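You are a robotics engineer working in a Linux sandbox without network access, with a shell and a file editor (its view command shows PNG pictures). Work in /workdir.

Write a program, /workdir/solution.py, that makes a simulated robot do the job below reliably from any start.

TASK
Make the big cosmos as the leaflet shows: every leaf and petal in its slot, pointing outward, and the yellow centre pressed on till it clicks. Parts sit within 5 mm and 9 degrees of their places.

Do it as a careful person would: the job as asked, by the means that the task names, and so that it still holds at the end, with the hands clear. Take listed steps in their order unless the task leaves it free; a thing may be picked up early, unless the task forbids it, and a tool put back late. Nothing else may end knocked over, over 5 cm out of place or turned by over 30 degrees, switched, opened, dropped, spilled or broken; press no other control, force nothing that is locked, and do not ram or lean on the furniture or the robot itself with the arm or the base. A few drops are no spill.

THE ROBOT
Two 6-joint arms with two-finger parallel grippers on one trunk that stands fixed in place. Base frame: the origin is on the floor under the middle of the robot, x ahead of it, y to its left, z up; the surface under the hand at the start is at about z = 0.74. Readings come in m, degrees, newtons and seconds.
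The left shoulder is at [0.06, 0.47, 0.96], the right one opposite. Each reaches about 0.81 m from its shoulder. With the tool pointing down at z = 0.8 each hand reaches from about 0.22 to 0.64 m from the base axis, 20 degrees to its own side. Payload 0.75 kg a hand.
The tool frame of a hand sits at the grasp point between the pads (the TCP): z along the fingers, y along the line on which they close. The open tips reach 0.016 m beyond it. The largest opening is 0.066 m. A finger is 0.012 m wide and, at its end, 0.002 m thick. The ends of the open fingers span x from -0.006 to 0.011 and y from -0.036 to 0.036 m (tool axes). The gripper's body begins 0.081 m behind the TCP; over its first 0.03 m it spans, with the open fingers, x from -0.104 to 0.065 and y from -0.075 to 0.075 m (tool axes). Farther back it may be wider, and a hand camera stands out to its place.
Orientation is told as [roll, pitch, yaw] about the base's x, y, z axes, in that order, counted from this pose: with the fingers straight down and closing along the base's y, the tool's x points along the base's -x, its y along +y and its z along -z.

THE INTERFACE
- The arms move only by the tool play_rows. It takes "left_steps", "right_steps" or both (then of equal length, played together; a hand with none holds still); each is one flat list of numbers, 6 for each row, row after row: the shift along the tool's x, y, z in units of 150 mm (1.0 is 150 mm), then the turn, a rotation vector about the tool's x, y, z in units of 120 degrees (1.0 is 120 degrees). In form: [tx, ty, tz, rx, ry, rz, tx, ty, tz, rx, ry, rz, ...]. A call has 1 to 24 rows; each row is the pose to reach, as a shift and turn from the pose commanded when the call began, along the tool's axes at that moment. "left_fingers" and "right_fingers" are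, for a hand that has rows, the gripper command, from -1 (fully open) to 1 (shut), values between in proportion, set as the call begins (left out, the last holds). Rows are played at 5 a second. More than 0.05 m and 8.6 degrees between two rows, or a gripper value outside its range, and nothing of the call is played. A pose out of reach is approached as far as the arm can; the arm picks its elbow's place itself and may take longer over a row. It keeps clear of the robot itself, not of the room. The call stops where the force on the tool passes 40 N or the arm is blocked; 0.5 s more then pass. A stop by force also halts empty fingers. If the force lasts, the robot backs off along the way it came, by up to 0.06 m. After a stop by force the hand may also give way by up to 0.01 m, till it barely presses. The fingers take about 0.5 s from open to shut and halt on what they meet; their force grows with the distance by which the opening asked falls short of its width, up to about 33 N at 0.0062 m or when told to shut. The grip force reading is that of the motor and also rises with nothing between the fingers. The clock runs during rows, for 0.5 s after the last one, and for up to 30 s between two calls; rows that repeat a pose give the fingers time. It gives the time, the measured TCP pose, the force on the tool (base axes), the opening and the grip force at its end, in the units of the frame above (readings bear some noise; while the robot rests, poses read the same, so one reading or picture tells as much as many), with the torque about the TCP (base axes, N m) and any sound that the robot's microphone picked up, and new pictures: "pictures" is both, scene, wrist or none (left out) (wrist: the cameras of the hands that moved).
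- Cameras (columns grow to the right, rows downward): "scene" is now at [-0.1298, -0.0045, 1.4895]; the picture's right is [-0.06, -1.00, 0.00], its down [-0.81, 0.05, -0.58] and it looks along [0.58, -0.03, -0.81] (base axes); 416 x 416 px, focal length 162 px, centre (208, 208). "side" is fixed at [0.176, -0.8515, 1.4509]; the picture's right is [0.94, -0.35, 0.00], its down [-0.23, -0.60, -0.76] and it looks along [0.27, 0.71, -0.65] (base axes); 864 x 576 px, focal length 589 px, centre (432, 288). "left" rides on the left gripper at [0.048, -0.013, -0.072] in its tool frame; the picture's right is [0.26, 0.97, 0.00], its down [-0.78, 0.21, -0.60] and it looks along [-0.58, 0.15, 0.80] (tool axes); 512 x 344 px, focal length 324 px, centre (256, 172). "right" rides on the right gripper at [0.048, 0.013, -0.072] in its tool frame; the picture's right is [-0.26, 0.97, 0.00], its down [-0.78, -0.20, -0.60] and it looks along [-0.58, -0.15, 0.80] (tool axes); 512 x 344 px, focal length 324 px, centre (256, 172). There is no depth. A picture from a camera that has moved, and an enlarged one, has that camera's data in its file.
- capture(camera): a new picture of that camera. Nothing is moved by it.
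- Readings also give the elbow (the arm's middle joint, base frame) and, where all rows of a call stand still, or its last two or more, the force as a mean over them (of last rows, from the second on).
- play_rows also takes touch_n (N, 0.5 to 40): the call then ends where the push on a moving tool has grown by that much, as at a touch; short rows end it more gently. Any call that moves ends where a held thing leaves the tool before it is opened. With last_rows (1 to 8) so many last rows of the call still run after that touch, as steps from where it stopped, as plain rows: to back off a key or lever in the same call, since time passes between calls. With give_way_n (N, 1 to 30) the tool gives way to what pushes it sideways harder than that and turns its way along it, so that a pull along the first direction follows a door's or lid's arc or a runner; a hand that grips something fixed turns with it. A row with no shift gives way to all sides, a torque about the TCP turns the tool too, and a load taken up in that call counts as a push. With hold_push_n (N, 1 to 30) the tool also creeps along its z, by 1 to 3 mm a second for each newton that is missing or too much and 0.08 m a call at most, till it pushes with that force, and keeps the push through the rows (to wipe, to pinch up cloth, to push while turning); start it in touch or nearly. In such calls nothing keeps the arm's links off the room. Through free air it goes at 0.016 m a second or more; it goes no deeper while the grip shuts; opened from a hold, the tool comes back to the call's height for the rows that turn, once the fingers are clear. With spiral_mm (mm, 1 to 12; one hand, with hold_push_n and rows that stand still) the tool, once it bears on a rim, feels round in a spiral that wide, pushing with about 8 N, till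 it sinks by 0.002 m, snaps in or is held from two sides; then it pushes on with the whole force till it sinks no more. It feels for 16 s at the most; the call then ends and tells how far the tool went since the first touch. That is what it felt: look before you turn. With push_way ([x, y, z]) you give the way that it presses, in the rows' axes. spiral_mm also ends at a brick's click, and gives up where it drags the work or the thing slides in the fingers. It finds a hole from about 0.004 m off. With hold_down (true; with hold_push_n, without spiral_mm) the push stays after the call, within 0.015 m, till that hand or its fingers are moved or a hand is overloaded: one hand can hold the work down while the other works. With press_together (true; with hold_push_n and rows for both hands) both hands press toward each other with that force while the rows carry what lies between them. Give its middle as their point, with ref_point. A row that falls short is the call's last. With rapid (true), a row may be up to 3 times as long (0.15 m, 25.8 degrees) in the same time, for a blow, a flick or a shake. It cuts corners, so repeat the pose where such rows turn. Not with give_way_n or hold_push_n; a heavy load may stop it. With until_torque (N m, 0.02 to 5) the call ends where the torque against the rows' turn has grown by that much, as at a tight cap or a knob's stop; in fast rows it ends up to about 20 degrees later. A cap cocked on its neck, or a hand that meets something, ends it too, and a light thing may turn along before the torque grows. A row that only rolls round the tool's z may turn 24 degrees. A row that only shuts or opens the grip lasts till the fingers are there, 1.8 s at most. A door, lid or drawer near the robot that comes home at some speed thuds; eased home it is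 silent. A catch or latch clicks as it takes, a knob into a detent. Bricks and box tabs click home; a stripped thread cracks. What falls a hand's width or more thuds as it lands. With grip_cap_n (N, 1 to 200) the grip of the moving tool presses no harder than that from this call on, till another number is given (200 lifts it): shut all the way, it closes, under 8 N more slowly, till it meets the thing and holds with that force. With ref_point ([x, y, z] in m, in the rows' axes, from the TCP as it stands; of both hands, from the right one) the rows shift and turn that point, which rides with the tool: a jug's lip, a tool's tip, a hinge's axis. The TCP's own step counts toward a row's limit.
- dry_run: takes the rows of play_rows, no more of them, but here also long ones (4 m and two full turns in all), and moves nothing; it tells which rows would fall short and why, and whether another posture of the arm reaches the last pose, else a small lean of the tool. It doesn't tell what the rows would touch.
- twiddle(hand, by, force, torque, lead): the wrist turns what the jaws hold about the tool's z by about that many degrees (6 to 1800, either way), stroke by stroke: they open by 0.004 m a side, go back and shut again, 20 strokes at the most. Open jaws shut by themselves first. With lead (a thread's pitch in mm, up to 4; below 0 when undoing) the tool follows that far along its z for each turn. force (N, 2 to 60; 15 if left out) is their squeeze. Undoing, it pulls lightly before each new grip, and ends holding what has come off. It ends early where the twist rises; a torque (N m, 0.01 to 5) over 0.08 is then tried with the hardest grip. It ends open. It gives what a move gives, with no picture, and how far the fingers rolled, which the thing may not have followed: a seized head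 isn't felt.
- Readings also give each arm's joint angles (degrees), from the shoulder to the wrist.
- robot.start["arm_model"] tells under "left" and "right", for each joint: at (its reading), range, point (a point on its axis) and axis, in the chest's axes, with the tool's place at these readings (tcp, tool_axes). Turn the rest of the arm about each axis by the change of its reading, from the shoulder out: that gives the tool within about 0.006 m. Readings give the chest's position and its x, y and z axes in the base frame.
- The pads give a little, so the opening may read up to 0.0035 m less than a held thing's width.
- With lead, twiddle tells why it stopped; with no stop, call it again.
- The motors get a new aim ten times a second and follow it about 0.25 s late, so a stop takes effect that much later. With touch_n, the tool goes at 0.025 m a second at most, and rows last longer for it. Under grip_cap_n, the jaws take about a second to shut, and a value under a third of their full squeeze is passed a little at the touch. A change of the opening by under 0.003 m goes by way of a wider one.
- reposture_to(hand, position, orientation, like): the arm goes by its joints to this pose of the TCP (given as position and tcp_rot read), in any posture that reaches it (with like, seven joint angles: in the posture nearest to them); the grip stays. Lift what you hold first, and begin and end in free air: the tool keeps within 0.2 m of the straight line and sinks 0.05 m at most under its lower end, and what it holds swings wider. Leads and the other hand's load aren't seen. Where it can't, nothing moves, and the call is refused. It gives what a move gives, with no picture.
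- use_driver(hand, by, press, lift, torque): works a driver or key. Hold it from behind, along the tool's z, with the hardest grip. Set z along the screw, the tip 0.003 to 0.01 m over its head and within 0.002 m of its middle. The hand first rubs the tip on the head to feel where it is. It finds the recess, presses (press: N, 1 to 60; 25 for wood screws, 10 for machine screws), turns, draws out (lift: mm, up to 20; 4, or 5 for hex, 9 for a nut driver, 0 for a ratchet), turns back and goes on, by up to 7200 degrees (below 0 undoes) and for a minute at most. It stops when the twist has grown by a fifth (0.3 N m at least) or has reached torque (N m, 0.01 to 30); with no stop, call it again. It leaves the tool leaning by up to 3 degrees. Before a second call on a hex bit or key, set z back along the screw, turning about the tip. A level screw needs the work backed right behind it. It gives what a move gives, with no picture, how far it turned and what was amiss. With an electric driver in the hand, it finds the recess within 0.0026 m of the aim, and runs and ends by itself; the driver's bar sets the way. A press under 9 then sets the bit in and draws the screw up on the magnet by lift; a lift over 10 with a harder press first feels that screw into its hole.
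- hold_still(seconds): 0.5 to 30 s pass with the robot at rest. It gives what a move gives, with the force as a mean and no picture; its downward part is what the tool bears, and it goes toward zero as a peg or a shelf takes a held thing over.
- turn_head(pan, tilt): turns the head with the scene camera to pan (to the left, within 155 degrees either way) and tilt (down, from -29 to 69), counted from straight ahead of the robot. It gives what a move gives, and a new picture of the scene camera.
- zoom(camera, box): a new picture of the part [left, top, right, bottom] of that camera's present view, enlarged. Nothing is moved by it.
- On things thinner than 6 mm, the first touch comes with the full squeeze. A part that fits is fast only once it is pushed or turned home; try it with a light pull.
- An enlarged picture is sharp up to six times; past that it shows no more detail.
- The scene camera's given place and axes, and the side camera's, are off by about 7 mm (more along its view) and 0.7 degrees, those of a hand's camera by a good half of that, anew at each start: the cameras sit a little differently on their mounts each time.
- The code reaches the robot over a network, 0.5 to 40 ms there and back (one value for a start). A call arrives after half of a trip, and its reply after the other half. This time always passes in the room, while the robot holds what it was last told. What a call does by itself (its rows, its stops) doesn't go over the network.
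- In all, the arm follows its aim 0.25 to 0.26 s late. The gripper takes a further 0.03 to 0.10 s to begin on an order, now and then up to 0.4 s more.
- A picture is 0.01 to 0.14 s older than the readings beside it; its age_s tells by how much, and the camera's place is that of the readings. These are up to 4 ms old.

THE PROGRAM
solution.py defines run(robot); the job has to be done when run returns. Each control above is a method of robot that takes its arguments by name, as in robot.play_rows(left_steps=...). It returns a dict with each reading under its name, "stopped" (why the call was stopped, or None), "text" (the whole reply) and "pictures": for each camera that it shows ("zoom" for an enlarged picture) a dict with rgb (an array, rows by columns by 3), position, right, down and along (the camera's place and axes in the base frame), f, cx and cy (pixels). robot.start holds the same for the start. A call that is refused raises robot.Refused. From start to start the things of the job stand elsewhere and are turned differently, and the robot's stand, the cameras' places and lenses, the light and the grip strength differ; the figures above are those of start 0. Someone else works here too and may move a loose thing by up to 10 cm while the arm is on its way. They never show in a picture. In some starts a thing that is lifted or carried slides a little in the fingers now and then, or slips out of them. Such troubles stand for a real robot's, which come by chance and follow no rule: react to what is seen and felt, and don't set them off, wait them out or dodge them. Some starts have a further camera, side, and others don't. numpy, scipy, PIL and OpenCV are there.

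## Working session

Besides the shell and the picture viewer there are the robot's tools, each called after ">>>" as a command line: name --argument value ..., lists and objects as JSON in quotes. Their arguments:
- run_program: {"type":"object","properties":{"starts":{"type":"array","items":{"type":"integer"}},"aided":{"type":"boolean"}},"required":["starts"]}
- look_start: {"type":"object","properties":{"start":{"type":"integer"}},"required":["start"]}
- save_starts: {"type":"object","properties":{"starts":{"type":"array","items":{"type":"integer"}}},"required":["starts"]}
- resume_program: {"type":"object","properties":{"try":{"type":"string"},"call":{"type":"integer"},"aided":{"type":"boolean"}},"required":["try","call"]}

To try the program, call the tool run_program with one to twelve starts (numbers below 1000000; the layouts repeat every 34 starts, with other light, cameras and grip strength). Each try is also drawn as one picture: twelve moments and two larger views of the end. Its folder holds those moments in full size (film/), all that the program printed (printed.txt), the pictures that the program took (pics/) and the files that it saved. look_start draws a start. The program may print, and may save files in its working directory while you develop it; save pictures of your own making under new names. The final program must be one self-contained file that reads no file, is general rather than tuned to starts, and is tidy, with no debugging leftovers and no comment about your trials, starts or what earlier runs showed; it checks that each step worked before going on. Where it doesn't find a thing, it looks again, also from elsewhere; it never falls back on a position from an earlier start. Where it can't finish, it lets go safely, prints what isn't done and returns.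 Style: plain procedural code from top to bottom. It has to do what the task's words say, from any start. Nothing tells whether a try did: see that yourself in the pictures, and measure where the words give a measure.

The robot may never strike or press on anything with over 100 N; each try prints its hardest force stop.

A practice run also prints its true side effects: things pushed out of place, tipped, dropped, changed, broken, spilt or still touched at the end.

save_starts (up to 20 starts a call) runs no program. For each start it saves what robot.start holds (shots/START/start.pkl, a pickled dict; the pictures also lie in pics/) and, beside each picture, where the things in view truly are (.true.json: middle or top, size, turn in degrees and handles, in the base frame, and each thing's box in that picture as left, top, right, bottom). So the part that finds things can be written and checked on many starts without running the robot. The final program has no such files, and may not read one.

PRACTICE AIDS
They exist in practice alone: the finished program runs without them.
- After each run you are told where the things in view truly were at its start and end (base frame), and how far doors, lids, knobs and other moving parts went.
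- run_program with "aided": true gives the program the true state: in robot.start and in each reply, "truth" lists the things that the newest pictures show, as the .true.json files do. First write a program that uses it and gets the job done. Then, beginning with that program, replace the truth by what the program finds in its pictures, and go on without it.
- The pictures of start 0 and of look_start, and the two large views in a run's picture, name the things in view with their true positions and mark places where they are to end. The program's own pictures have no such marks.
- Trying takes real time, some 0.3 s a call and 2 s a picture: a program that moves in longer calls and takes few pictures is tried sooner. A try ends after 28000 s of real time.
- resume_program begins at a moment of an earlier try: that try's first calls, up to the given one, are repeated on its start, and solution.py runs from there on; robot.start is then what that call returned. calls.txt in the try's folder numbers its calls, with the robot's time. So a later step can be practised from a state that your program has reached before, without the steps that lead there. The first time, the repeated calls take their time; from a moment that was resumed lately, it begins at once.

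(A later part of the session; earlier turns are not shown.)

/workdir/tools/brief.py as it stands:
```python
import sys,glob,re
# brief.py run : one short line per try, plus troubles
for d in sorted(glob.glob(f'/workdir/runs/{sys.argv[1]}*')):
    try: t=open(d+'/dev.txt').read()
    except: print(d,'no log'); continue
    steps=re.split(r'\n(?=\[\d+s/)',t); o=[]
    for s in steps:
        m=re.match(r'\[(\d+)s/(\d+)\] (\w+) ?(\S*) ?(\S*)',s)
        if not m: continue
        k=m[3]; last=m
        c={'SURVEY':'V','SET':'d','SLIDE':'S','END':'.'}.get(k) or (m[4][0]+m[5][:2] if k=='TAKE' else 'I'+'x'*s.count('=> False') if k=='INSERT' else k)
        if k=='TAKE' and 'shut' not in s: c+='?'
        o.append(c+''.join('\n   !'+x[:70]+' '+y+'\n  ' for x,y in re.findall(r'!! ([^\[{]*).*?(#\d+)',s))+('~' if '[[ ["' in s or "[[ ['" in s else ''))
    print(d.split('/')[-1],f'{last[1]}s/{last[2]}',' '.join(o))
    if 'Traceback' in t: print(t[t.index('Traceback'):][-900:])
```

>>> run_program --starts '[20,21,22,23,24,25,26,27,28,29,30,31]'

```text
start 20: the program ran to its end; ended at 1376 s after 951 calls; force stops 0; side effects: none; picture: runs/035_start20/film.png
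truly, at the start (base frame, m): flower stand middle [0.547, -0.034, 0.816], turned -88.0 degrees; large petal middle [0.368, 0.417, 0.742], turned 148.0 degrees; large petal middle [0.404, 0.27, 0.767], turned 0.0 degrees; large petal middle [0.392, -0.04, 0.742], turned -61.0 degrees; large petal middle [0.404, 0.13, 0.767], turned 0.0 degrees; large petal middle [0.568, 0.345, 0.767], turned -6.0 degrees; large petal middle [0.561, 0.276, 0.767], turned -6.0 degrees; large petal middle [0.555, 0.206, 0.767], turned -6.0 degrees; large petal middle [0.548, 0.136, 0.767], turned -6.0 degrees; small petal middle [0.466, -0.517, 0.742], turned -15.0 degrees; small petal middle [0.406, 0.056, 0.742], turned -8.0 degrees; small petal middle [0.534, -0.213, 0.742], turned 115.0 degrees; small petal middle [0.316, -0.174, 0.742], turned 90.0 degrees; small petal middle [0.392, -0.368, 0.752], turned 158.0 degrees; crepe leaf middle [0.619, -0.502, 0.742], turned -4.0 degrees; crepe leaf middle [0.685, -0.192, 0.742], turned -97.0 degrees
truly, at the end (base frame, m): flower stand middle [0.416, -0.052, 0.816], turned 124.0 degrees; large petal middle [0.503, -0.069, 0.872], turned -11.0 degrees; large petal middle [0.343, -0.102, 0.872], turned -146.0 degrees; large petal middle [0.399, -0.139, 0.872], turned -101.0 degrees; large petal middle [0.365, 0.02, 0.872], turned 124.0 degrees; large petal middle [0.329, -0.035, 0.872], turned 169.0 degrees; large petal middle [0.465, -0.125, 0.872], turned -56.0 degrees; large petal middle [0.489, -0.003, 0.872], turned 34.0 degrees; large petal middle [0.432, 0.035, 0.872], turned 79.0 degrees; small petal middle [0.467, -0.054, 0.877], turned -2.0 degrees; small petal middle [0.43, -0.101, 0.877], turned -74.0 degrees; small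 petal middle [0.376, -0.021, 0.878], turned 142.0 degrees; small petal middle [0.374, -0.081, 0.877], turned -146.0 degrees; small petal middle [0.433, -0.004, 0.877], turned 70.0 degrees; crepe leaf middle [0.39, 0.049, 0.781], turned 104.0 degrees; crepe leaf middle [0.5, -0.113, 0.781], turned -36.0 degrees
the small part does not go all the way in

start 21: the program ran to its end; ended at 1777 s after 1130 calls; force stops 0; side effects: none; picture: runs/035_start21/film.png
truly, at the start (base frame, m): flower stand middle [0.503, -0.062, 0.816], turned 95.0 degrees; large petal middle [0.44, 0.398, 0.744], turned -81.0 degrees; large petal middle [0.417, 0.284, 0.767], turned -8.0 degrees; large petal middle [0.407, 0.214, 0.767], turned -8.0 degrees; large petal middle [0.397, 0.145, 0.767], turned -8.0 degrees; large petal middle [0.615, 0.351, 0.744], turned 173.0 degrees; large petal middle [0.608, 0.23, 0.767], turned -10.0 degrees; large petal middle [0.596, 0.161, 0.767], turned -10.0 degrees; large petal middle [0.585, 0.092, 0.767], turned -10.0 degrees; small petal middle [0.638, -0.301, 0.742], turned -141.0 degrees; small petal middle [0.365, 0.05, 0.742], turned 109.0 degrees; small petal middle [0.631, -0.485, 0.742], turned 37.0 degrees; small petal middle [0.367, -0.086, 0.742], turned -99.0 degrees; small petal middle [0.322, -0.277, 0.742], turned -112.0 degrees; crepe leaf middle [0.641, -0.006, 0.742], turned 92.0 degrees; crepe leaf middle [0.488, -0.325, 0.752], turned -22.0 degrees
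truly, at the end (base frame, m): flower stand middle [0.472, -0.032, 0.816], turned 121.0 degrees; large petal middle [0.427, 0.044, 0.872], turned 121.0 degrees; large petal middle [0.396, -0.077, 0.872], turned -149.0 degrees; large petal middle [0.558, -0.054, 0.872], turned -14.0 degrees; large petal middle [0.494, 0.054, 0.872], turned 76.0 degrees; large petal middle [0.517, -0.108, 0.872], turned -59.0 degrees; large petal middle [0.548, 0.013, 0.872], turned 31.0 degrees; large petal middle [0.387, -0.01, 0.872], turned 166.0 degrees; large petal middle [0.45, -0.118, 0.872], turned -104.0 degrees; small petal middle [0.429, -0.058, 0.877], turned -149.0 degrees; small petal middle [0.434, 0.001, 0.877], turned 139.0 degrees; small petal middle [0.523, -0.037, 0.877], turned -5.0 degrees; small petal middle [0.483, -0.082, 0.877], turned -77.0 degrees; small petal middle [0.493, 0.014, 0.877], turned 67.0 degrees; crepe leaf middle [0.553, -0.098, 0.781], turned -39.0 degrees; crepe leaf middle [0.453, 0.07, 0.781], turned 101.0 degrees
the stand is not where it was seen
something is in the right hand's way

start 22: the program ran to its end; ended at 1763 s after 1078 calls; force stops 0; side effects: none; picture: runs/035_start22/film.png
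truly, at the start (base frame, m): flower stand middle [0.518, 0.018, 0.816], turned 86.0 degrees; large petal middle [0.302, 0.393, 0.745], turned 54.0 degrees; large petal middle [0.351, 0.29, 0.767], turned 2.0 degrees; large petal middle [0.353, 0.22, 0.767], turned 2.0 degrees; large petal middle [0.355, 0.15, 0.767], turned 2.0 degrees; large petal middle [0.597, 0.177, 0.742], turned -96.0 degrees; large petal middle [0.484, 0.32, 0.767], turned 0.0 degrees; large petal middle [0.484, 0.25, 0.767], turned 0.0 degrees; large petal middle [0.484, 0.18, 0.767], turned 0.0 degrees; small petal middle [0.477, -0.107, 0.742], turned 173.0 degrees; small petal middle [0.409, -0.124, 0.742], turned 54.0 degrees; small petal middle [0.325, -0.062, 0.742], turned -123.0 degrees; small petal middle [0.336, -0.312, 0.772], turned 1.0 degrees; small petal middle [0.658, -0.373, 0.742], turned 22.0 degrees; crepe leaf middle [0.603, -0.226, 0.742], turned 77.0 degrees; crepe leaf middle [0.415, -0.315, 0.744], turned -84.0 degrees
truly, at the end (base frame, m): flower stand middle [0.427, -0.027, 0.816], turned 21.0 degrees; large petal middle [0.508, -0.062, 0.872], turned -24.0 degrees; large petal middle [0.394, 0.056, 0.872], turned 111.0 degrees; large petal middle [0.509, 0.006, 0.872], turned 21.0 degrees; large petal middle [0.344, -0.059, 0.872], turned -159.0 degrees; large petal middle [0.346, 0.009, 0.872], turned 156.0 degrees; large petal middle [0.459, -0.109, 0.872], turned -69.0 degrees; large petal middle [0.462, 0.054, 0.872], turned 66.0 degrees; large petal middle [0.391, -0.107, 0.872], turned -114.0 degrees; small petal middle [0.408, 0.021, 0.877], turned 111.0 degrees; small petal middle [0.469, -0.054, 0.877], turned -33.0 degrees; small petal middle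 [0.376, -0.029, 0.877], turned -177.0 degrees; small petal middle [0.414, -0.076, 0.877], turned -105.0 degrees; small petal middle [0.466, 0.005, 0.877], turned 39.0 degrees; crepe leaf middle [0.348, -0.095, 0.781], turned -139.0 degrees; crepe leaf middle [0.531, -0.024, 0.781], turned 1.0 degrees
the left arm was stopped: stopped in row 24 (left hand): the held thing left the tool; the commanded pose is now the measured one
the large part is not in the hand as it should be

start 23: the program ran to its end; ended at 1491 s after 1022 calls; force stops 1, the hardest at 48 N; side effects: none; picture: runs/035_start23/film.png
truly, at the start (base frame, m): flower stand middle [0.585, -0.012, 0.816], turned 6.0 degrees; large petal middle [0.41, 0.411, 0.752], turned -70.0 degrees; large petal middle [0.448, 0.313, 0.767], turned 6.0 degrees; large petal middle [0.419, 0.002, 0.742], turned 88.0 degrees; large petal middle [0.441, 0.179, 0.752], turned 150.0 degrees; large petal middle [0.614, 0.464, 0.742], turned 167.0 degrees; large petal middle [0.667, 0.297, 0.752], turned 146.0 degrees; large petal middle [0.606, 0.217, 0.767], turned -17.0 degrees; large petal middle [0.585, 0.15, 0.767], turned -17.0 degrees; small petal middle [0.672, -0.169, 0.742], turned -42.0 degrees; small petal middle [0.394, -0.213, 0.752], turned -49.0 degrees; small petal middle [0.43, -0.103, 0.752], turned -94.0 degrees; small petal middle [0.396, -0.322, 0.752], turned 32.0 degrees; small petal middle [0.484, -0.433, 0.742], turned 149.0 degrees; crepe leaf middle [0.567, -0.178, 0.742], turned 46.0 degrees; crepe leaf middle [0.509, -0.337, 0.752], turned 89.0 degrees
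truly, at the end (base frame, m): flower stand middle [0.499, -0.053, 0.816], turned 141.0 degrees; large petal middle [0.443, -0.121, 0.872], turned -129.0 degrees; large petal middle [0.587, -0.044, 0.872], turned 6.0 degrees; large petal middle [0.431, 0.003, 0.872], turned 141.0 degrees; large petal middle [0.508, -0.141, 0.872], turned -84.0 degrees; large petal middle [0.491, 0.035, 0.872], turned 96.0 degrees; large petal middle [0.567, -0.109, 0.872], turned -39.0 degrees; large petal middle [0.555, 0.015, 0.872], turned 51.0 degrees; large petal middle [0.411, -0.062, 0.872], turned -174.0 degrees; small petal middle [0.527, -0.096, 0.877], turned -57.0 degrees; small petal middle [0.548, -0.04, 0.877], turned 15.0 degrees; small petal middle [0.502, -0.002, 0.877], turned 87.0 degrees; small petal middle [0.467, -0.093, 0.877], turned -129.0 degrees; small petal middle [0.452, -0.034, 0.877], turned 159.0 degrees; crepe leaf middle [0.446, 0.037, 0.781], turned 121.0 degrees; crepe leaf middle [0.597, -0.088, 0.781], turned -19.0 degrees
the fingers missed the large part
the fingers missed the large part
something is in the right hand's way
the right arm was stopped: stopped in row 21 (right hand): the force on the tool passed its limit at 48 N (the readings are from after the stop); the commanded pose is now the measured one
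the small part is not in the hand as it should be
the centre part was lost from sight

start 24: the program ran to its end; ended at 1407 s after 923 calls; force stops 0; side effects: none; picture: runs/035_start24/film.png
truly, at the start (base frame, m): flower stand middle [0.567, 0.023, 0.816], turned -83.0 degrees; large petal middle [0.419, 0.449, 0.743], turned -1.0 degrees; large petal middle [0.454, 0.32, 0.767], turned 0.0 degrees; large petal middle [0.408, 0.079, 0.742], turned 151.0 degrees; large petal middle [0.428, 0.217, 0.752], turned 141.0 degrees; large petal middle [0.598, 0.371, 0.767], turned -3.0 degrees; large petal middle [0.595, 0.301, 0.767], turned -3.0 degrees; large petal middle [0.591, 0.231, 0.767], turned -3.0 degrees; large petal middle [0.588, 0.161, 0.767], turned -3.0 degrees; small petal middle [0.442, -0.15, 0.772], turned 0.0 degrees; small petal middle [0.404, -0.013, 0.742], turned 75.0 degrees; small petal middle [0.435, -0.473, 0.742], turned 51.0 degrees; small petal middle [0.375, -0.311, 0.745], turned 34.0 degrees; small petal middle [0.542, -0.442, 0.742], turned 90.0 degrees; crepe leaf middle [0.649, -0.309, 0.752], turned 124.0 degrees; crepe leaf middle [0.673, -0.159, 0.742], turned -75.0 degrees
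truly, at the end (base frame, m): flower stand middle [0.486, 0.011, 0.818], turned -176.0 degrees; large petal middle [0.542, 0.078, 0.875], turned 49.0 degrees; large petal middle [0.492, -0.077, 0.874], turned -86.0 degrees; large petal middle [0.397, 0.005, 0.871], turned -176.0 degrees; large petal middle [0.478, 0.099, 0.873], turned 94.0 degrees; large petal middle [0.552, -0.047, 0.876], turned -41.0 degrees; large petal middle [0.427, -0.056, 0.872], turned -131.0 degrees; large petal middle [0.418, 0.069, 0.872], turned 139.0 degrees; large petal middle [0.573, 0.018, 0.876], turned 4.0 degrees; small petal middle [0.534, -0.001, 0.881], turned -14.0 degrees; small petal middle [0.451, 0.049, 0.878], turned 130.0 degrees; small petal middle [0.489, -0.039, 0.88], turned -86.0 degrees; small petal middle [0.511, 0.054, 0.88], turned 58.0 degrees; small petal middle [0.438, -0.008, 0.878], turned -158.0 degrees; crepe leaf middle [0.387, 0.039, 0.78], turned 164.0 degrees; crepe leaf middle [0.582, 0.053, 0.785], turned 24.0 degrees
the stand is not where it was seen
the left arm was stopped: stopped in row 18 (left hand): the held thing left the tool; the commanded pose is now the measured one

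start 25: the program ran to its end; ended at 1667 s after 1084 calls; force stops 0; side effects: none; picture: runs/035_start25/film.png
truly, at the start (base frame, m): flower stand middle [0.497, 0.016, 0.816], turned -176.0 degrees; large petal middle [0.337, 0.451, 0.743], turned -21.0 degrees; large petal middle [0.347, 0.045, 0.742], turned -122.0 degrees; large petal middle [0.354, 0.299, 0.752], turned 141.0 degrees; large petal middle [0.306, 0.159, 0.752], turned 6.0 degrees; large petal middle [0.516, 0.444, 0.752], turned -112.0 degrees; large petal middle [0.562, 0.351, 0.767], turned 19.0 degrees; large petal middle [0.585, 0.285, 0.767], turned 19.0 degrees; large petal middle [0.608, 0.219, 0.767], turned 19.0 degrees; small petal middle [0.435, -0.13, 0.742], turned -39.0 degrees; small petal middle [0.342, -0.2, 0.772], turned 0.0 degrees; small petal middle [0.416, -0.431, 0.742], turned 153.0 degrees; small petal middle [0.521, -0.201, 0.742], turned 155.0 degrees; small petal middle [0.27, -0.323, 0.742], turned -118.0 degrees; crepe leaf middle [0.614, -0.362, 0.742], turned -64.0 degrees; crepe leaf middle [0.3, -0.42, 0.742], turned -177.0 degrees
truly, at the end (base frame, m): flower stand middle [0.438, 0.108, 0.816], turned 18.0 degrees; large petal middle [0.398, 0.028, 0.872], turned -117.0 degrees; large petal middle [0.522, 0.135, 0.872], turned 18.0 degrees; large petal middle [0.354, 0.079, 0.872], turned -162.0 degrees; large petal middle [0.465, 0.024, 0.872], turned -72.0 degrees; large petal middle [0.478, 0.186, 0.872], turned 63.0 degrees; large petal middle [0.41, 0.192, 0.872], turned 108.0 degrees; large petal middle [0.517, 0.068, 0.872], turned -27.0 degrees; large petal middle [0.359, 0.147, 0.872], turned 153.0 degrees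; small petal middle [0.422, 0.156, 0.877], turned 108.0 degrees; small petal middle [0.387, 0.108, 0.877], turned -180.0 degrees; small petal middle [0.423, 0.059, 0.877], turned -108.0 degrees; small petal middle [0.479, 0.078, 0.877], turned -36.0 degrees; small petal middle [0.479, 0.138, 0.877], turned 36.0 degrees; crepe leaf middle [0.542, 0.105, 0.781], turned -2.0 degrees; crepe leaf middle [0.356, 0.043, 0.781], turned -142.0 degrees
something is in the right hand's way
the centre part was lost from sight
something is in the right hand's way
not done: 1 of 1 centre parts are not in place

start 26: the program ran to its end; ended at 1362 s after 907 calls; force stops 0; side effects: none; picture: runs/035_start26/film.png
truly, at the start (base frame, m): flower stand middle [0.463, 0.05, 0.816], turned -90.0 degrees; large petal middle [0.32, 0.492, 0.744], turned -175.0 degrees; large petal middle [0.354, 0.37, 0.767], turned 0.0 degrees; large petal middle [0.291, 0.261, 0.752], turned -42.0 degrees; large petal middle [0.325, 0.101, 0.742], turned -87.0 degrees; large petal middle [0.574, 0.459, 0.742], turned -2.0 degrees; large petal middle [0.484, 0.37, 0.767], turned 0.0 degrees; large petal middle [0.419, 0.271, 0.752], turned 15.0 degrees; large petal middle [0.581, 0.235, 0.742], turned 178.0 degrees; small petal middle [0.457, -0.083, 0.742], turned 28.0 degrees; small petal middle [0.368, -0.382, 0.742], turned -19.0 degrees; small petal middle [0.593, -0.331, 0.742], turned -69.0 degrees; small petal middle [0.556, -0.202, 0.742], turned -31.0 degrees; small petal middle [0.474, -0.351, 0.742], turned 146.0 degrees; crepe leaf middle [0.605, -0.099, 0.742], turned 36.0 degrees; crepe leaf middle [0.42, -0.208, 0.749], turned 10.0 degrees
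truly, at the end (base frame, m): flower stand middle [0.45, -0.01, 0.816], turned 143.0 degrees; large petal middle [0.362, -0.021, 0.872], turned -172.0 degrees; large petal middle [0.52, -0.064, 0.872], turned -37.0 degrees; large petal middle [0.504, 0.06, 0.872], turned 53.0 degrees; large petal middle [0.438, 0.078, 0.872], turned 98.0 degrees; large petal middle [0.396, -0.08, 0.872], turned -127.0 degrees; large petal middle [0.538, 0.002, 0.872], turned 8.0 degrees; large petal middle [0.462, -0.098, 0.872], turned -82.0 degrees; large petal middle [0.38, 0.043, 0.872], turned 143.0 degrees; small petal middle [0.419, -0.05, 0.877], turned -127.0 degrees; small petal middle [0.402, 0.007, 0.877], turned 161.0 degrees; small petal middle [0.451, 0.041, 0.877], turned 89.0 degrees; small petal middle [0.499, 0.004, 0.877], turned 17.0 degrees; small petal middle [0.479, -0.052, 0.877], turned -55.0 degrees; crepe leaf middle [0.394, 0.078, 0.781], turned 123.0 degrees; crepe leaf middle [0.549, -0.041, 0.781], turned -17.0 degrees
something is in the right hand's way
the fingers missed the large part
something is in the right hand's way

start 27: the program ran to its end; ended at 1418 s after 881 calls; force stops 0; side effects: none; picture: runs/035_start27/film.png
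truly, at the start (base frame, m): flower stand middle [0.515, 0.021, 0.816], turned 172.0 degrees; large petal middle [0.335, 0.564, 0.752], turned -109.0 degrees; large petal middle [0.342, 0.437, 0.767], turned 2.0 degrees; large petal middle [0.344, 0.367, 0.767], turned 2.0 degrees; large petal middle [0.355, 0.177, 0.742], turned 152.0 degrees; large petal middle [0.543, 0.542, 0.742], turned -95.0 degrees; large petal middle [0.484, 0.42, 0.767], turned 0.0 degrees; large petal middle [0.554, 0.313, 0.742], turned -135.0 degrees; large petal middle [0.563, 0.181, 0.742], turned -34.0 degrees; small petal middle [0.324, -0.33, 0.742], turned -170.0 degrees; small petal middle [0.332, -0.076, 0.772], turned 0.0 degrees; small petal middle [0.293, -0.193, 0.752], turned -35.0 degrees; small petal middle [0.665, -0.105, 0.742], turned -46.0 degrees; small petal middle [0.385, -0.035, 0.742], turned -73.0 degrees; crepe leaf middle [0.342, 0.073, 0.742], turned 15.0 degrees; crepe leaf middle [0.459, -0.354, 0.742], turned -48.0 degrees
truly, at the end (base frame, m): flower stand middle [0.568, -0.237, 0.816], turned 14.0 degrees; large petal middle [0.654, -0.217, 0.872], turned 14.0 degrees; large petal middle [0.644, -0.283, 0.872], turned -31.0 degrees; large petal middle [0.589, -0.323, 0.872], turned -76.0 degrees; large petal middle [0.614, -0.162, 0.872], turned 59.0 degrees; large petal middle [0.547, -0.151, 0.872], turned 104.0 degrees; large petal middle [0.522, -0.312, 0.872], turned -121.0 degrees; large petal middle [0.493, -0.191, 0.872], turned 149.0 degrees; large petal middle [0.482, -0.258, 0.872], turned -166.0 degrees; small petal middle [0.556, -0.188, 0.877], turned 104.0 degrees; small petal middle [0.549, -0.284, 0.877], turned -112.0 degrees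; small petal middle [0.518, -0.233, 0.877], turned 176.0 degrees; small petal middle [0.607, -0.27, 0.877], turned -40.0 degrees; small petal middle [0.612, -0.21, 0.877], turned 32.0 degrees; crepe leaf middle [0.481, -0.294, 0.781], turned -146.0 degrees; crepe leaf middle [0.672, -0.248, 0.781], turned -6.0 degrees

start 28: the program ran to its end; ended at 1299 s after 868 calls; force stops 0; side effects: none; picture: runs/035_start28/film.png
truly, at the start (base frame, m): flower stand middle [0.463, 0.0, 0.816], turned -90.0 degrees; large petal middle [0.355, 0.406, 0.752], turned 172.0 degrees; large petal middle [0.354, 0.32, 0.767], turned 0.0 degrees; large petal middle [0.354, 0.25, 0.767], turned 0.0 degrees; large petal middle [0.317, 0.079, 0.742], turned -76.0 degrees; large petal middle [0.608, 0.362, 0.742], turned 157.0 degrees; large petal middle [0.484, 0.32, 0.767], turned 0.0 degrees; large petal middle [0.484, 0.25, 0.767], turned 0.0 degrees; large petal middle [0.601, 0.125, 0.742], turned 84.0 degrees; small petal middle [0.433, -0.142, 0.742], turned -42.0 degrees; small petal middle [0.563, -0.274, 0.742], turned -98.0 degrees; small petal middle [0.328, -0.239, 0.772], turned -5.0 degrees; small petal middle [0.422, -0.481, 0.742], turned -11.0 degrees; small petal middle [0.319, -0.338, 0.772], turned -5.0 degrees; crepe leaf middle [0.637, -0.179, 0.742], turned -21.0 degrees; crepe leaf middle [0.604, -0.39, 0.742], turned -62.0 degrees
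truly, at the end (base frame, m): flower stand middle [0.414, -0.045, 0.816], turned 24.0 degrees; large petal middle [0.383, -0.128, 0.872], turned -111.0 degrees; large petal middle [0.332, -0.014, 0.872], turned 159.0 degrees; large petal middle [0.45, -0.126, 0.872], turned -66.0 degrees; large petal middle [0.495, -0.009, 0.872], turned 24.0 degrees; large petal middle [0.378, 0.035, 0.872], turned 114.0 degrees; large petal middle [0.333, -0.081, 0.872], turned -156.0 degrees; large petal middle [0.446, 0.037, 0.872], turned 69.0 degrees; large petal middle [0.497, -0.077, 0.872], turned -21.0 degrees; small petal middle [0.394, 0.001, 0.877], turned 114.0 degrees; small petal middle [0.452, -0.012, 0.877], turned 42.0 degrees; small petal middle [0.458, -0.07, 0.877], turned -30.0 degrees; small petal middle [0.404, -0.095, 0.877], turned -102.0 degrees; small petal middle [0.364, -0.05, 0.877], turned -174.0 degrees; crepe leaf middle [0.339, -0.118, 0.781], turned -136.0 degrees; crepe leaf middle [0.518, -0.038, 0.781], turned 4.0 degrees
something is in the right hand's way

start 29: the program ran to its end; ended at 1510 s after 990 calls; force stops 0; side effects: none; picture: runs/035_start29/film.png
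truly, at the start (base frame, m): flower stand middle [0.508, -0.071, 0.816], turned -92.0 degrees; large petal middle [0.39, 0.307, 0.767], turned -3.0 degrees; large petal middle [0.387, 0.237, 0.767], turned -3.0 degrees; large petal middle [0.383, 0.167, 0.767], turned -3.0 degrees; large petal middle [0.31, 0.043, 0.727], turned -32.0 degrees; large petal middle [0.514, 0.396, 0.742], turned -104.0 degrees; large petal middle [0.647, 0.274, 0.742], turned -9.0 degrees; large petal middle [0.532, 0.169, 0.767], turned 5.0 degrees; large petal middle [0.552, 0.066, 0.745], turned -164.0 degrees; small petal middle [0.338, -0.157, 0.742], turned -151.0 degrees; small petal middle [0.394, -0.352, 0.752], turned -158.0 degrees; small petal middle [0.485, -0.203, 0.742], turned 89.0 degrees; small petal middle [0.686, -0.175, 0.742], turned 106.0 degrees; small petal middle [0.39, -0.445, 0.746], turned 161.0 degrees; crepe leaf middle [0.598, -0.311, 0.742], turned 84.0 degrees; crepe leaf middle [0.561, -0.43, 0.742], turned -71.0 degrees
truly, at the end (base frame, m): flower stand middle [0.55, -0.209, 0.816], turned 159.0 degrees; large petal middle [0.467, -0.177, 0.872], turned 159.0 degrees; large petal middle [0.585, -0.29, 0.872], turned -66.0 degrees; large petal middle [0.632, -0.241, 0.872], turned -21.0 degrees; large petal middle [0.469, -0.244, 0.872], turned -156.0 degrees; large petal middle [0.631, -0.174, 0.872], turned 24.0 degrees; large petal middle [0.514, -0.128, 0.872], turned 114.0 degrees; large petal middle [0.517, -0.291, 0.872], turned -111.0 degrees; large petal middle [0.582, -0.127, 0.872], turned 69.0 degrees; small petal middle [0.589, -0.241, 0.877], turned -39.0 degrees; small petal middle [0.592, -0.182, 0.877], turned 33.0 degrees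; small petal middle [0.499, -0.206, 0.877], turned 177.0 degrees; small petal middle [0.537, -0.16, 0.877], turned 105.0 degrees; small petal middle [0.531, -0.256, 0.877], turned -111.0 degrees; crepe leaf middle [0.654, -0.212, 0.781], turned -1.0 degrees; crepe leaf middle [0.471, -0.14, 0.781], turned 139.0 degrees
something is in the right hand's way

start 30: the program ran to its end; ended at 1126 s after 765 calls; force stops 0; side effects: none; picture: runs/035_start30/film.png
truly, at the start (base frame, m): flower stand middle [0.532, 0.0, 0.816], turned -103.0 degrees; large petal middle [0.292, 0.457, 0.745], turned -107.0 degrees; large petal middle [0.353, 0.327, 0.767], turned 2.0 degrees; large petal middle [0.338, 0.083, 0.742], turned -92.0 degrees; large petal middle [0.359, 0.187, 0.767], turned 2.0 degrees; large petal middle [0.484, 0.39, 0.767], turned 0.0 degrees; large petal middle [0.484, 0.32, 0.767], turned 0.0 degrees; large petal middle [0.484, 0.25, 0.767], turned 0.0 degrees; large petal middle [0.602, 0.181, 0.742], turned -119.0 degrees; small petal middle [0.543, -0.37, 0.742], turned -64.0 degrees; small petal middle [0.295, -0.254, 0.752], turned 3.0 degrees; small petal middle [0.312, -0.356, 0.742], turned -55.0 degrees; small petal middle [0.448, -0.153, 0.742], turned -73.0 degrees; small petal middle [0.542, -0.219, 0.742], turned -132.0 degrees; crepe leaf middle [0.436, -0.35, 0.749], turned -176.0 degrees; crepe leaf middle [0.36, -0.444, 0.742], turned 154.0 degrees
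truly, at the end (base frame, m): flower stand middle [0.342, -0.002, 0.816], turned 37.0 degrees; large petal middle [0.43, -0.015, 0.872], turned -8.0 degrees; large petal middle [0.271, -0.054, 0.872], turned -143.0 degrees; large petal middle [0.289, 0.069, 0.872], turned 127.0 degrees; large petal middle [0.355, 0.086, 0.872], turned 82.0 degrees; large petal middle [0.33, -0.089, 0.872], turned -98.0 degrees; large petal middle [0.413, 0.051, 0.872], turned 37.0 degrees; large petal middle [0.255, 0.011, 0.872], turned 172.0 degrees; large petal middle [0.395, -0.072, 0.872], turned -53.0 degrees; small petal middle [0.294, -0.018, 0.877], turned -161.0 degrees; small petal middle [0.372, 0.04, 0.877], turned 55.0 degrees; small petal middle [0.391, -0.016, 0.877], turned -17.0 degrees; small petal middle [0.343, -0.052, 0.877], turned -89.0 degrees; small petal middle [0.312, 0.039, 0.877], turned 127.0 degrees; crepe leaf middle [0.442, 0.028, 0.781], turned 17.0 degrees; crepe leaf middle [0.285, -0.089, 0.781], turned -123.0 degrees

start 31: the program ran to its end; ended at 751 s after 403 calls; force stops 0; side effects: cosmos bar b was pushed out of place; picture: runs/035_start31/film.png
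truly, at the start (base frame, m): flower stand middle [0.529, -0.025, 0.816], turned 89.0 degrees; large petal middle [0.391, 0.283, 0.767], turned 1.0 degrees; large petal middle [0.392, 0.213, 0.767], turned 1.0 degrees; large petal middle [0.394, 0.143, 0.767], turned 1.0 degrees; large petal middle [0.317, 0.042, 0.752], turned 60.0 degrees; large petal middle [0.563, 0.418, 0.742], turned -175.0 degrees; large petal middle [0.641, 0.212, 0.742], turned 76.0 degrees; large petal middle [0.534, 0.2, 0.767], turned 0.0 degrees; large petal middle [0.534, 0.13, 0.767], turned 0.0 degrees; small petal middle [0.496, -0.162, 0.742], turned -22.0 degrees; small petal middle [0.383, -0.055, 0.742], turned 163.0 degrees; small petal middle [0.646, -0.293, 0.742], turned 87.0 degrees; small petal middle [0.319, -0.505, 0.742], turned -64.0 degrees; small petal middle [0.348, -0.354, 0.752], turned 20.0 degrees; crepe leaf middle [0.592, -0.155, 0.742], turned 128.0 degrees; crepe leaf middle [0.513, -0.404, 0.752], turned -164.0 degrees
truly, at the end (base frame, m): flower stand middle [0.671, 0.347, 0.816], turned 160.0 degrees; large petal middle [0.391, 0.283, 0.767], turned 1.0 degrees; large petal middle [0.392, 0.213, 0.767], turned 1.0 degrees; large petal middle [0.394, 0.143, 0.767], turned 1.0 degrees; large petal middle [0.317, 0.042, 0.752], turned 60.0 degrees; large petal middle [0.577, 0.41, 0.743], turned -158.0 degrees; large petal middle [0.375, 0.389, 0.742], turned 59.0 degrees; large petal middle [0.533, 0.38, 0.789], turned -56.0 degrees; large petal middle [0.475, 0.329, 0.757], turned -69.0 degrees; small petal middle [0.496, -0.162, 0.742], turned -22.0 degrees; small petal middle [0.363, -0.174, 0.752], turned -91.0 degrees; small petal middle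 [0.646, -0.293, 0.742], turned 87.0 degrees; small petal middle [0.319, -0.505, 0.742], turned -64.0 degrees; small petal middle [0.348, -0.354, 0.752], turned 20.0 degrees; crepe leaf middle [0.592, -0.155, 0.742], turned 128.0 degrees; crepe leaf middle [0.775, 0.347, 0.781], turned 0.0 degrees
the right arm was stopped: stopped in row 9 (right hand): the held thing left the tool; the commanded pose is now the measured one
not done: 1 of 2 leaf parts are not in place
not done: 8 of 8 large parts are not in place
not done: 5 of 5 small parts are not in place
not done: 1 of 1 centre parts are not in place
```

```bash
cd /workdir; cp -r src src_035; python tools/brief.py 035
```

```text
035_start20 2121s/1376 V rle d rle I rle d lle Ixx V rla Ix lla d~ lla d~ lsm d lla d S V lla I lla Ix S V lla I lla I lla I S V lla I lla I V S V rsm I lsm I rsm I rsm d rsm Ix rsm d rsm I
   !the small part does not go all the way in  #281
   V rce I~ V .
035_start21 2617s/1777 V rsm?
   !the stand is not where it was seen  #1
   V rsm d S V rle I S V lsm d lla d S V S V rle d lle? rle d V rle?
   !something is in the right hand's way  #63
   V rle d rle d rle d S V rle Ixx d rle I V lla? lla? lla d S V lla I lla I lla I lla I lla I lla d lla Ix lla I lla? lla? lla I V rsm I lsm Ix d~ lsm Ixx rsm I S V rsm I rsm I V rce I~ V .
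035_start22 2724s/1763 V lla d S V rle d lle I rle d lle I V lla d lla d rsm d S V lla I lce d lla? lla I lla I lla I d
   !the left arm was stopped: stopped in row 24 (left hand): the held thin #124
   V lla I lla
   !the large part is not in the hand as it should be  #142
   V lla I lla I S V lla? lla I SEARCH V V S V lla? lla d~ V lla I V rsm d~ rsm d S V rsm I rsm I rsm d S V rsm I rsm I S V rsm d rsm I V lce I~ V .
035_start23 2329s/1491 V S V rle I S V rle d rle I V lla d lla d lla d lla d rsm d rsm? S V lla I lla Ixx lla Ix lla I lla I lla I lla I lla
   !the fingers missed the large part  #174
   V lla
   !the fingers missed the large part  #179
   V lla d lla I V rsm d S V rsm I rsm I S
   !something is in the right hand's way  #234
   V S V rsm I rsm Ix S V rsm?
   !the right arm was stopped: stopped in row 21 (right hand): the force o #270
   V rsm
   !the small part is not in the hand as it should be  #277
   V d V rsm I V rce?
   !the centre part was lost from sight  #296
   V rce I~ V .
035_start24 2198s/1406 V S V rle I S V lsm d lla d S V rle d rle Ix V lla d rsm d~ lla d S V lla I
   !the stand is not where it was seen  #89
  ~ V I lla I lla I lla I
   !the left arm was stopped: stopped in row 18 (left hand): the held thin #127
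   V lla I lla I lla I lla? lla d~ lla I SEARCH V lla I V rsm I lsm I rsm I S V rsm Ix S V rsm I V rce I~ V .
035_start25 2649s/1667 V S V rle d lle I rle d lle I V lla d lla d~ S V lla I lla I lla I lla Ix lla I lla I lla I lla I V rsm d~ rsm d~ S V rsm Ixxx d~ rsm I rsm I rsm Ixx S V rsm?
   !something is in the right hand's way  #248
   V rsm I rsm d~ rsm Ixx V rce?
   !the centre part was lost from sight  #287
   V S V S V S V S V S V S
   !something is in the right hand's way  #306
   V S V S V .
035_start26 2120s/1362 V S V rle?
   !something is in the right hand's way  #7
   V rle d lle I rle d lle Ixxx V lla I lla I rsm d rce d lla I lla I lla I lla I lla I lla
   !the fingers missed the large part  #168
   V SEARCH V V lla d~ lla I V S V rsm I rsm I S V rsm I S V rsm I S V rsm I V S
   !something is in the right hand's way  #267
   V rce d rce I~ V .
035_start27 2244s/1418 V S V rle I lle d lle I V lla d lla d rsm d~ S V lla I lla I lla I lla I lla Ix lla I S V lla d rla I S V lla d rla I V rsm I rsm Ix rsm I S V rsm I rsm d rsm I V lce d rce I~ V .
035_start28 2015s/1299 V rle d rle I S V rle?
   !something is in the right hand's way  #29
   V rle d rle I V lla d lla d lce d lla? lla d S V lla I lla I lla I lla Ix lla I lla d lla I S V lla I lla I V rsm d S V rsm I rsm I rsm I rsm I rsm I V lce I~ V .
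035_start29 2276s/1510 V rle Ix S V rle d rle I V rsm d rla I rsm d S V lla d rla I lla d rla? rla I lla d rla? rla Ix lla d rla? rla I lla d rla I lla d rla I S V lla~ d rla?
   !something is in the right hand's way  #201
   V rla I V rsm Ix rsm I rsm Ixxxx rsm I rsm I V rce I~ V .
035_start30 1829s/1126 V S V rle d lle I rle d rle I V lla I lla I lla I lla I lla I lla Ix lla d S V lla I lla I V rce d V S V rsm I rsm I rsm I d rsm I rsm I SEARCH V V rsm I V rce I~ V .
035_start31 1229s/751 V S V rle d rle I
   !the right arm was stopped: stopped in row 9 (right hand): the held thi #14
   V rle d rle Ixx S V rle? rle? rsm d lla d~ S V lla d S V S V S V S V lla? S V S V .
```

View /workdir/runs/035_start31/film.png

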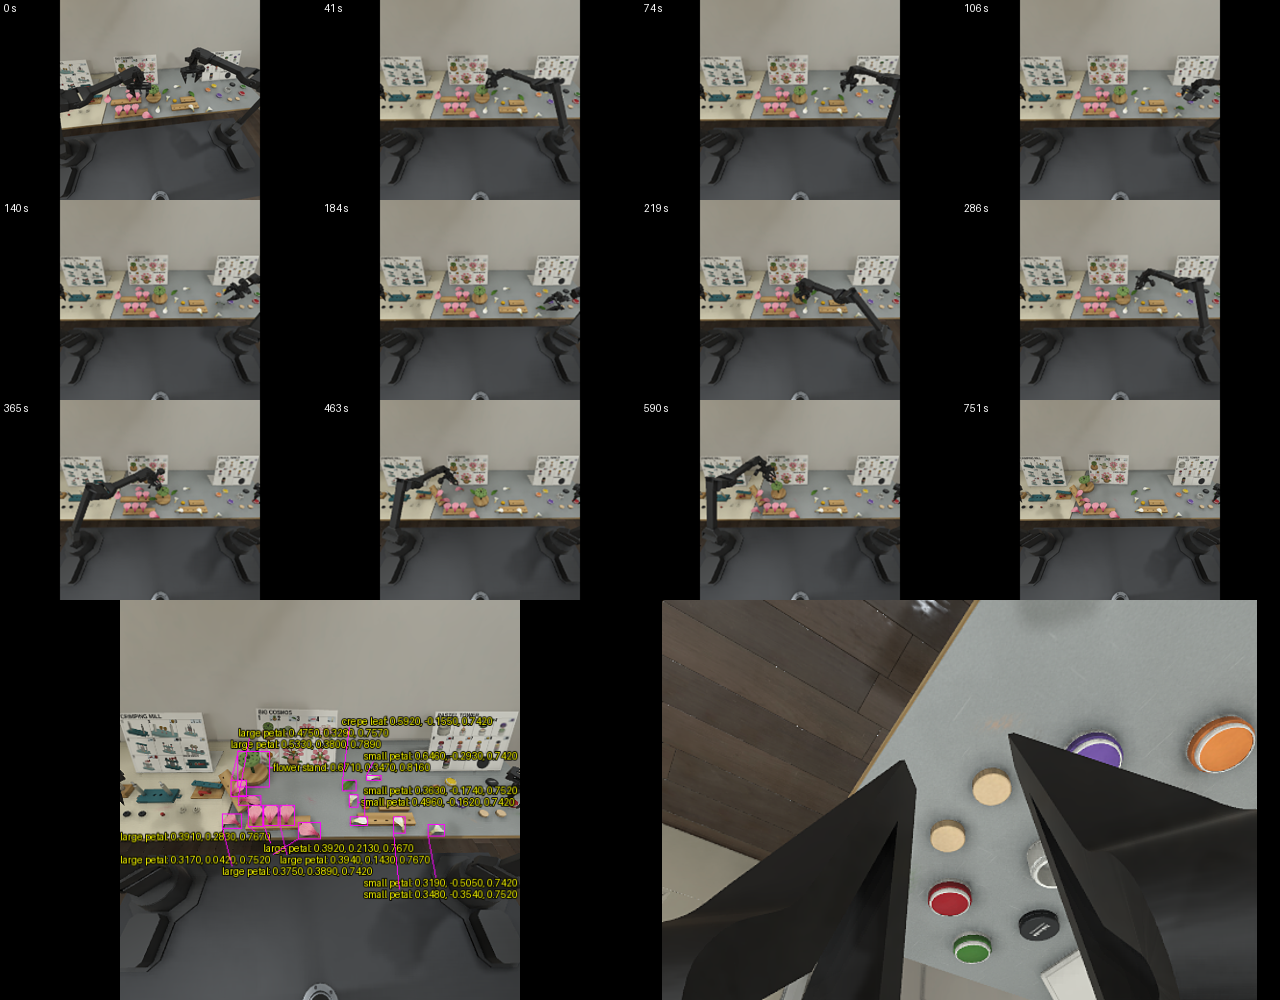

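```bash
cd /workdir; cut -c1-330 runs/035_start31/dev.txt | grep -v '^ *PUSH' | tail -42; cat tools/mp.py
```

```text
[60s/10] SURVEY #0 stand [532. -18.] 89 le0.97 le0.93 la0.97 la0.95 la0.95 la0.94 la0.93 la0.93 la0.93 la0.85 sm1.01 sm1.01 sm0.99 sm0.89 sm0.82 ce0.77  @7
[79s/10] SLIDE to [515.   8.] 2 stand #1 0.99 [-6.8 -1.4  2.7 -0. ] tw[-1.1  2.7 -1.5] stand #2 0.91 [ 5.5 -5.5  1.8  0.1] tw[-1.5  2.9 -1.1] at [-1.   0.4  0. ] shut15.3 
[146s/61] SURVEY #3 stand [519.   4.] 4 le0.96 le0.94 la0.96 la0.95 la0.94 la0.94 la0.94 la0.93 la0.93 la0.82 sm1.02 sm1.01 sm0.99 sm0.88 sm0.82 ce0.77  @29
[148s/61] TAKE right leaf [ 565. -376.] up[-38   0  92] grip7 -24f[-2.  0. 20.] askew0 cost1.19 w0.517 see #4 [0.99] [ -6. -12.  -5.   0.   2.  -0.] fol #5 0.74 [ 3. -1. -2. -4.  1.  1.] fol #6 0.87 [-0.  1. -1. -2. -3.  1.] at [-0.3  0.1  0.3] shut11.0 held #7 1.0 -26f[-1.2  0.3 15.7] d [ 0.4  0.3 -4.1 -1.6]    @42
[167s/84] SET DOWN risk0.0 held #8 1.0  d [ 0.3  0.1 -0.1  0.2]  [ 400. -500.  742.] -90  @51
[185s/100] TAKE right leaf [ 400. -500.] up[-55   0  82] grip59 12f[33.  0. 37.] askew0 cost0.15 w0.415 see #9 [0.91] [-2.  2.  1.  0.  1.  0.] fol #10 0.77 [-0. -5. -5.  0. -1.  0.] fol #11 0.94 [ 0. -1. -0.  0. -0. -0.] fol #12 0.94 [-0. -0. -0. -0.  0. -0.] at [-0.4  0.1 -0.9] shut39.2 held #13 0.88 12f[33.  -0.3 37.1] d [-0.
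[212s/117] INSERT leaf 1 w0.529 
  !! the right arm was stopped: stopped in row 9 (right hand): the held thing left the tool; the commanded pose is now the measured one [0.91] {'stand': 0.99, 'part': 0.86, 'track': 2.45} #14
[234s/126] SURVEY #15 stand [519.   4.] 4 le0.95 le0.69 la0.96 la0.96 la0.95 la0.95 la0.94 la0.94 la0.93 la0.82 sm1.02 sm1.01 sm0.99 sm0.89 sm0.80 ce0.78  @73
[240s/126] TAKE right leaf [ 447. -508.] up[-42 -70  57] grip10 -48[-0.2  0.  19.5] askew0 cost1.52 w0.551 see #16 [1.0] [ -1. -14.   2.   0.  -3.   1.] fol #17 0.96 [-4.  6. -8.  0.  1. -0.] fol #18 0.96 [ 0.  0. -1. -0. -0.  0.] fol #19 0.92 [ 0. -0.  0.  0. -0.  0.] at [0.4 0.2 0.4] shut10.9 held #20 0.97 -48[-0.7  0.2 19.7] 
[265s/153] SET DOWN risk0.0 held #21 1.0  d [-0.1 -0.   0.2 -0.1]  [ 400. -500.  742.] -90  @96
[283s/168] TAKE right leaf [ 400. -500.] up[-55   0  82] grip59 12f[33.  0. 37.] askew0 cost0.15 w0.415 see #22 [1.0] [ 2. -4.  7.  1.  1.  0.] fol #23 0.77 [-0. -5. -6.  0. -1.  0.] fol #24 0.93 [ 0. -0.  0.  0. -0. -0.] fol #25 0.94 [-0. -0. -0. -0.  0.  0.] at [ 0.  -0.4  0.2] shut38.9 held #26 0.9 12f[33.   0.4 35.4] d [-0.4
[310s/191] INSERT leaf 1 w0.536 held #27 0.86  d [-0.2  0.2  0.2 -0.2]  stand #28 0.98 [ 1.3 19.1  6.8 -0.1] tw[-2.   2.3 -1.1] held #29 0.9  d [ 0.2 -0.2 -0.1  0.2]  stand #31 0.97 [ 0.8  0.9 -0.1 -0.1]  held #32 0.88  d [0.  0.1 0.  0. ]  stand #33 0.97 [ 0.9 -0.  -0.6 -0.2]  
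[409s/228] SLIDE to [507. -20.] -90 stand #53 0.98 [ 1.6 -1.5  3.1 -0.1] tw[-1.5  2.6 -1.2] stand #54 0.93 [ 5.  -5.4  1.6  0.3] tw[-1.4  2.7 -1.1] at [-0.  -0.5 -0. ] shut15.4 
[473s/270] SURVEY #55 stand [512. -26.] -86 le0.93 la0.98 la0.96 la0.96 la0.94 la0.93 la0.93 la0.93 la0.90 sm1.02 sm1.01 sm0.95 sm0.89 sm0.86 ce0.77  @182
[476s/270] TAKE right leaf [ 625. -179.] up[-54   0  83] grip5 -14f[-2.4  0.  20. ] askew10 cost1.78 w0.590 see #56 [0.83] [   7.    9.   -5. -110.  137.   10.]   @185
[491s/287] TAKE right leaf [ 624. -182.] up[ 64   6 -76] grip32 119[-2.6  0.  10.8] askew10 cost4.97 w0.577 see #57 [0.86] [-37.  66.  13. 116.  93.   4.]   @187
[524s/292] TAKE right small [427. -59.] up[-75   0  65] grip4 -14[-2.4  0.  20. ] askew0 cost1.14 w0.506 see #58 [1.0] [-5. 18.  5.  0.  3. -1.] fol #59 0.95 [-1. -0. -2. -0. -0. -0.] fol #60 0.9 [ 0.  0. -1. -0.  0.  0.] at [-0.8 -1.  -0.3] shut10.8 held #61 0.86 -14[-2.7  0.1 19.5] d [ 0.3 -0.2 -0.4  0.3]    @201
[554s/328] SET DOWN risk0.0 held #62 0.84  d [0.6 0.2 0.3 2.5]  [ 375. -125.  742.] -90  @211
[593s/351] TAKE left large [496. 134.] up[-5  0 99] grip0 -0[-5.5  0.  18. ] askew8 cost2.37 w0.558 stand #63 0.85 [-2.6 -4.9  0.1  0.1] tw[2.2 0.8 4.1] see #64 [0.91, 0.58] [-0.  1.  4.  0. -1.  0.] fol #65 0.89 [-2.  1. -4. -0.  2. -0.] fol #66 0.98 [ 1.  0. -2.  0. -1.  0.] at [0.1 0.2 1.4] shut12.0 held #67 0.52 10[-10.1  -1
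[635s/385] SET DOWN risk0.0 held #68 0.6  d [-3.7 -0.7 -2.5 -4.8]  
      [[ ["stopped in row 5 (left hand): the force on the tool changed by as much as was asked; the commanded pose now lies on the row's line, as far along as the tool got"] aim [-20.3  43.9  83.4  11.6  78.5  32.2] lag [ 0.5  1.4  0.5  0.  -2.2 -0.5] sag [ 0.1 -0.7  0.4  0.4 -1.3 -0.5] ]] [450. 375. 741.] -60  @237
[669s/402] SLIDE to [487.  -3.] -168 stand #69 0.98 [ 4.8  8.6  5.8 -0.3] tw[-1.1  2.7 -1.4] stand #70 0.92 [ 5.1 -3.7  2.7  0.4] tw[-1.4  2.7 -1.3] at [0.2 0.6 0.5] shut15.7 
[725s/443] SURVEY #71 stand [492.  -8.] -152 le1.10 la0.99 la0.98 la0.95 la0.94 la0.93 la0.91 la0.90 sm1.02 sm1.01 sm1.01 sm0.89 sm0.85 ce0.76  @260
[739s/443] TAKE left large [631. 169.] up[-45  -1  88] grip4 -14[-2.4  0.  20. ] askew20 cost1.77 w0.560 see #72 [0.99] [5. 2. 3. 1. 1. 1.] fol #73 0.91 [-0.  0. -1. -0. -1.  0.] fol #74 0.88 [ 0. -0. -0.  0.  0.  0.] at [-0.7  0.6 -1. ] shut11.1 held #75 1.0 -13[-3.2  0.5 19.9] d [-0.6 -0.4 -0.8 -1. ]    @274
[771s/478] SET DOWN risk0.0 held #76 1.0  d [-0.  -0.  -0.   0.1]  [350. 350. 741.] 60  @283
[793s/495] SLIDE to [559. 151.] 128 stand #77 0.74 [-0.1 -2.6  2.4  0.1] tw[2.5 0.8 4.3] stand #78 0.9 [-0.5  4.2 -6.6 -0.3] tw[2.4 0.5 4. ] at [ 1.4  0.5 -0.1] shut15.6 
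[862s/526] SURVEY #79 stand [550. 147.] 135 le1.10 la0.98 la0.96 la0.95 la0.92 la0.92 la0.90 la0.90 sm1.01 sm1.01 sm1.00 sm0.89 sm0.85 ce0.77  @303
[872s/526] SLIDE to [583. 215.] 176 stand #80 0.71 [ 1.5  1.1 -1.9 -0.2] tw[2.6 0.4 3.8] stand #81 0.79 [1.7 0.2 4.1 0.6] tw[2.5 0.6 3.8] at [-0.9 -0.4  0.4] shut15.4 
[923s/570] SURVEY #82 stand [579. 213.] 173 le1.10 la0.98 la0.97 la0.96 la0.95 la0.94 la0.90 la0.89 sm1.02 sm1.01 sm1.01 sm0.84 sm0.79 ce0.77  @323
[935s/570] SLIDE to [625. 258.] 119 stand #83 0.66 [4.1 1.1 3.1 0. ] tw[2.3 0.2 4. ] stand #84 0.87 [-2.8  1.9 -5.5 -0.1] tw[2.4 0.5 4.1] at [-0.1 -0.5 -0.5] shut15.6 
[987s/612] SURVEY #85 stand [622. 260.] 124 le1.10 la0.98 la0.96 la0.96 la0.95 la0.93 la0.90 la0.90 sm1.02 sm1.01 sm0.99 sm0.87 sm0.82 ce0.77  @342
[995s/612] SLIDE to [612. 244.] -121 stand #86 0.71 [ 3.4  2.6 -2.2 -0.2] tw[2.6 0.6 3.9] stand #87 0.8 [3.2 1.5 5.5 0.3] tw[2.5 0.4 4. ] at [-0.2 -0.8  0.7] shut15.6 
[1059s/660] SURVEY #88 stand [613. 243.] -116 le1.10 la0.99 la0.95 la0.95 la0.94 la0.93 la0.92 la0.89 sm1.02 sm1.01 sm1.00 sm0.88 sm0.85 ce0.77  @363
[1070s/660] TAKE left large [506. 404.] up[ 17 -98  -2] grip48 -103f[ 56.8 -15.4  43.2] askew0 cost2.83 w0.420 see #89 [0.69, 0.34] [-15.  -4.  24.  54. -75.  16.]   @365
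[1085s/681] SLIDE to [650. 303.] -150 stand #90 0.67 [5.  1.3 3.1 0. ] tw[2.2 0.2 4.2] stand #91 0.9 [-2.3  1.9 -4.4 -0.2] tw[2.4 0.5 4.2] at [0.6 0.  0.5] shut15.8 
[1140s/708] SURVEY #92 stand [647. 303.] -148 le1.10 la1.10 la0.98 la0.96 la0.95 la0.94 la0.92 la0.90 la0.89 sm1.02 sm1.01 sm1.00 sm0.89 sm0.84 ce0.75  @384
[1154s/708] SLIDE to [672. 343.] 146 stand #93 0.67 [5.7 2.5 2.6 0.1] tw[2.1 0.5 4.3] stand #94 0.88 [-3.4  2.5 -6.7 -0.4] tw[2.5 0.3 4.1] at [ 0.4  0.9 -0.2] shut15.5 
[1229s/751] SURVEY #95 stand [669. 348.] 161 le1.10 la1.10 la0.97 la0.96 la0.95 la0.94 la0.92 la0.90 la0.88 sm1.02 sm1.01 sm1.00 sm0.88 sm0.86 ce0.75
[1229s/751] END 
exec(open('/workdir/dev/off.py').read())
# mp.py RUN:i ... : survey picture and map
ims=[]
for a in sys.argv[1:]:
    run,i=a.split(':'); L=log_of(run); e=L[int(i)]; j=job_at(run,int(i))
    im=cv2.imdecode(e['jpg'],1)
    for P,c in zip(e['px'],[(255,0,0),(0,255,255),(0,0,255),(0,255,0),(255,255,0)]*9):
        for u in np.clip(np.nan_to_num(P.astype('f4')),-9999,9999)[::2]: cv2.circle(im,(int(u[0]),int(u[1])),1,c,-1)
    m=map_image(j); m=cv2.resize(m,(int(m.shape[1]*416/m.shape[0]),416)); im=np.hstack([im[:,200:-200],m]); cv2.putText(im,a,(4,18),0,.6,(0,255,255),2); ims.append(im)
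cv2.imwrite('/workdir/tmp/a.png',cv2.resize(np.vstack(ims),None,fx=.75,fy=.75,interpolation=cv2.INTER_AREA))
```

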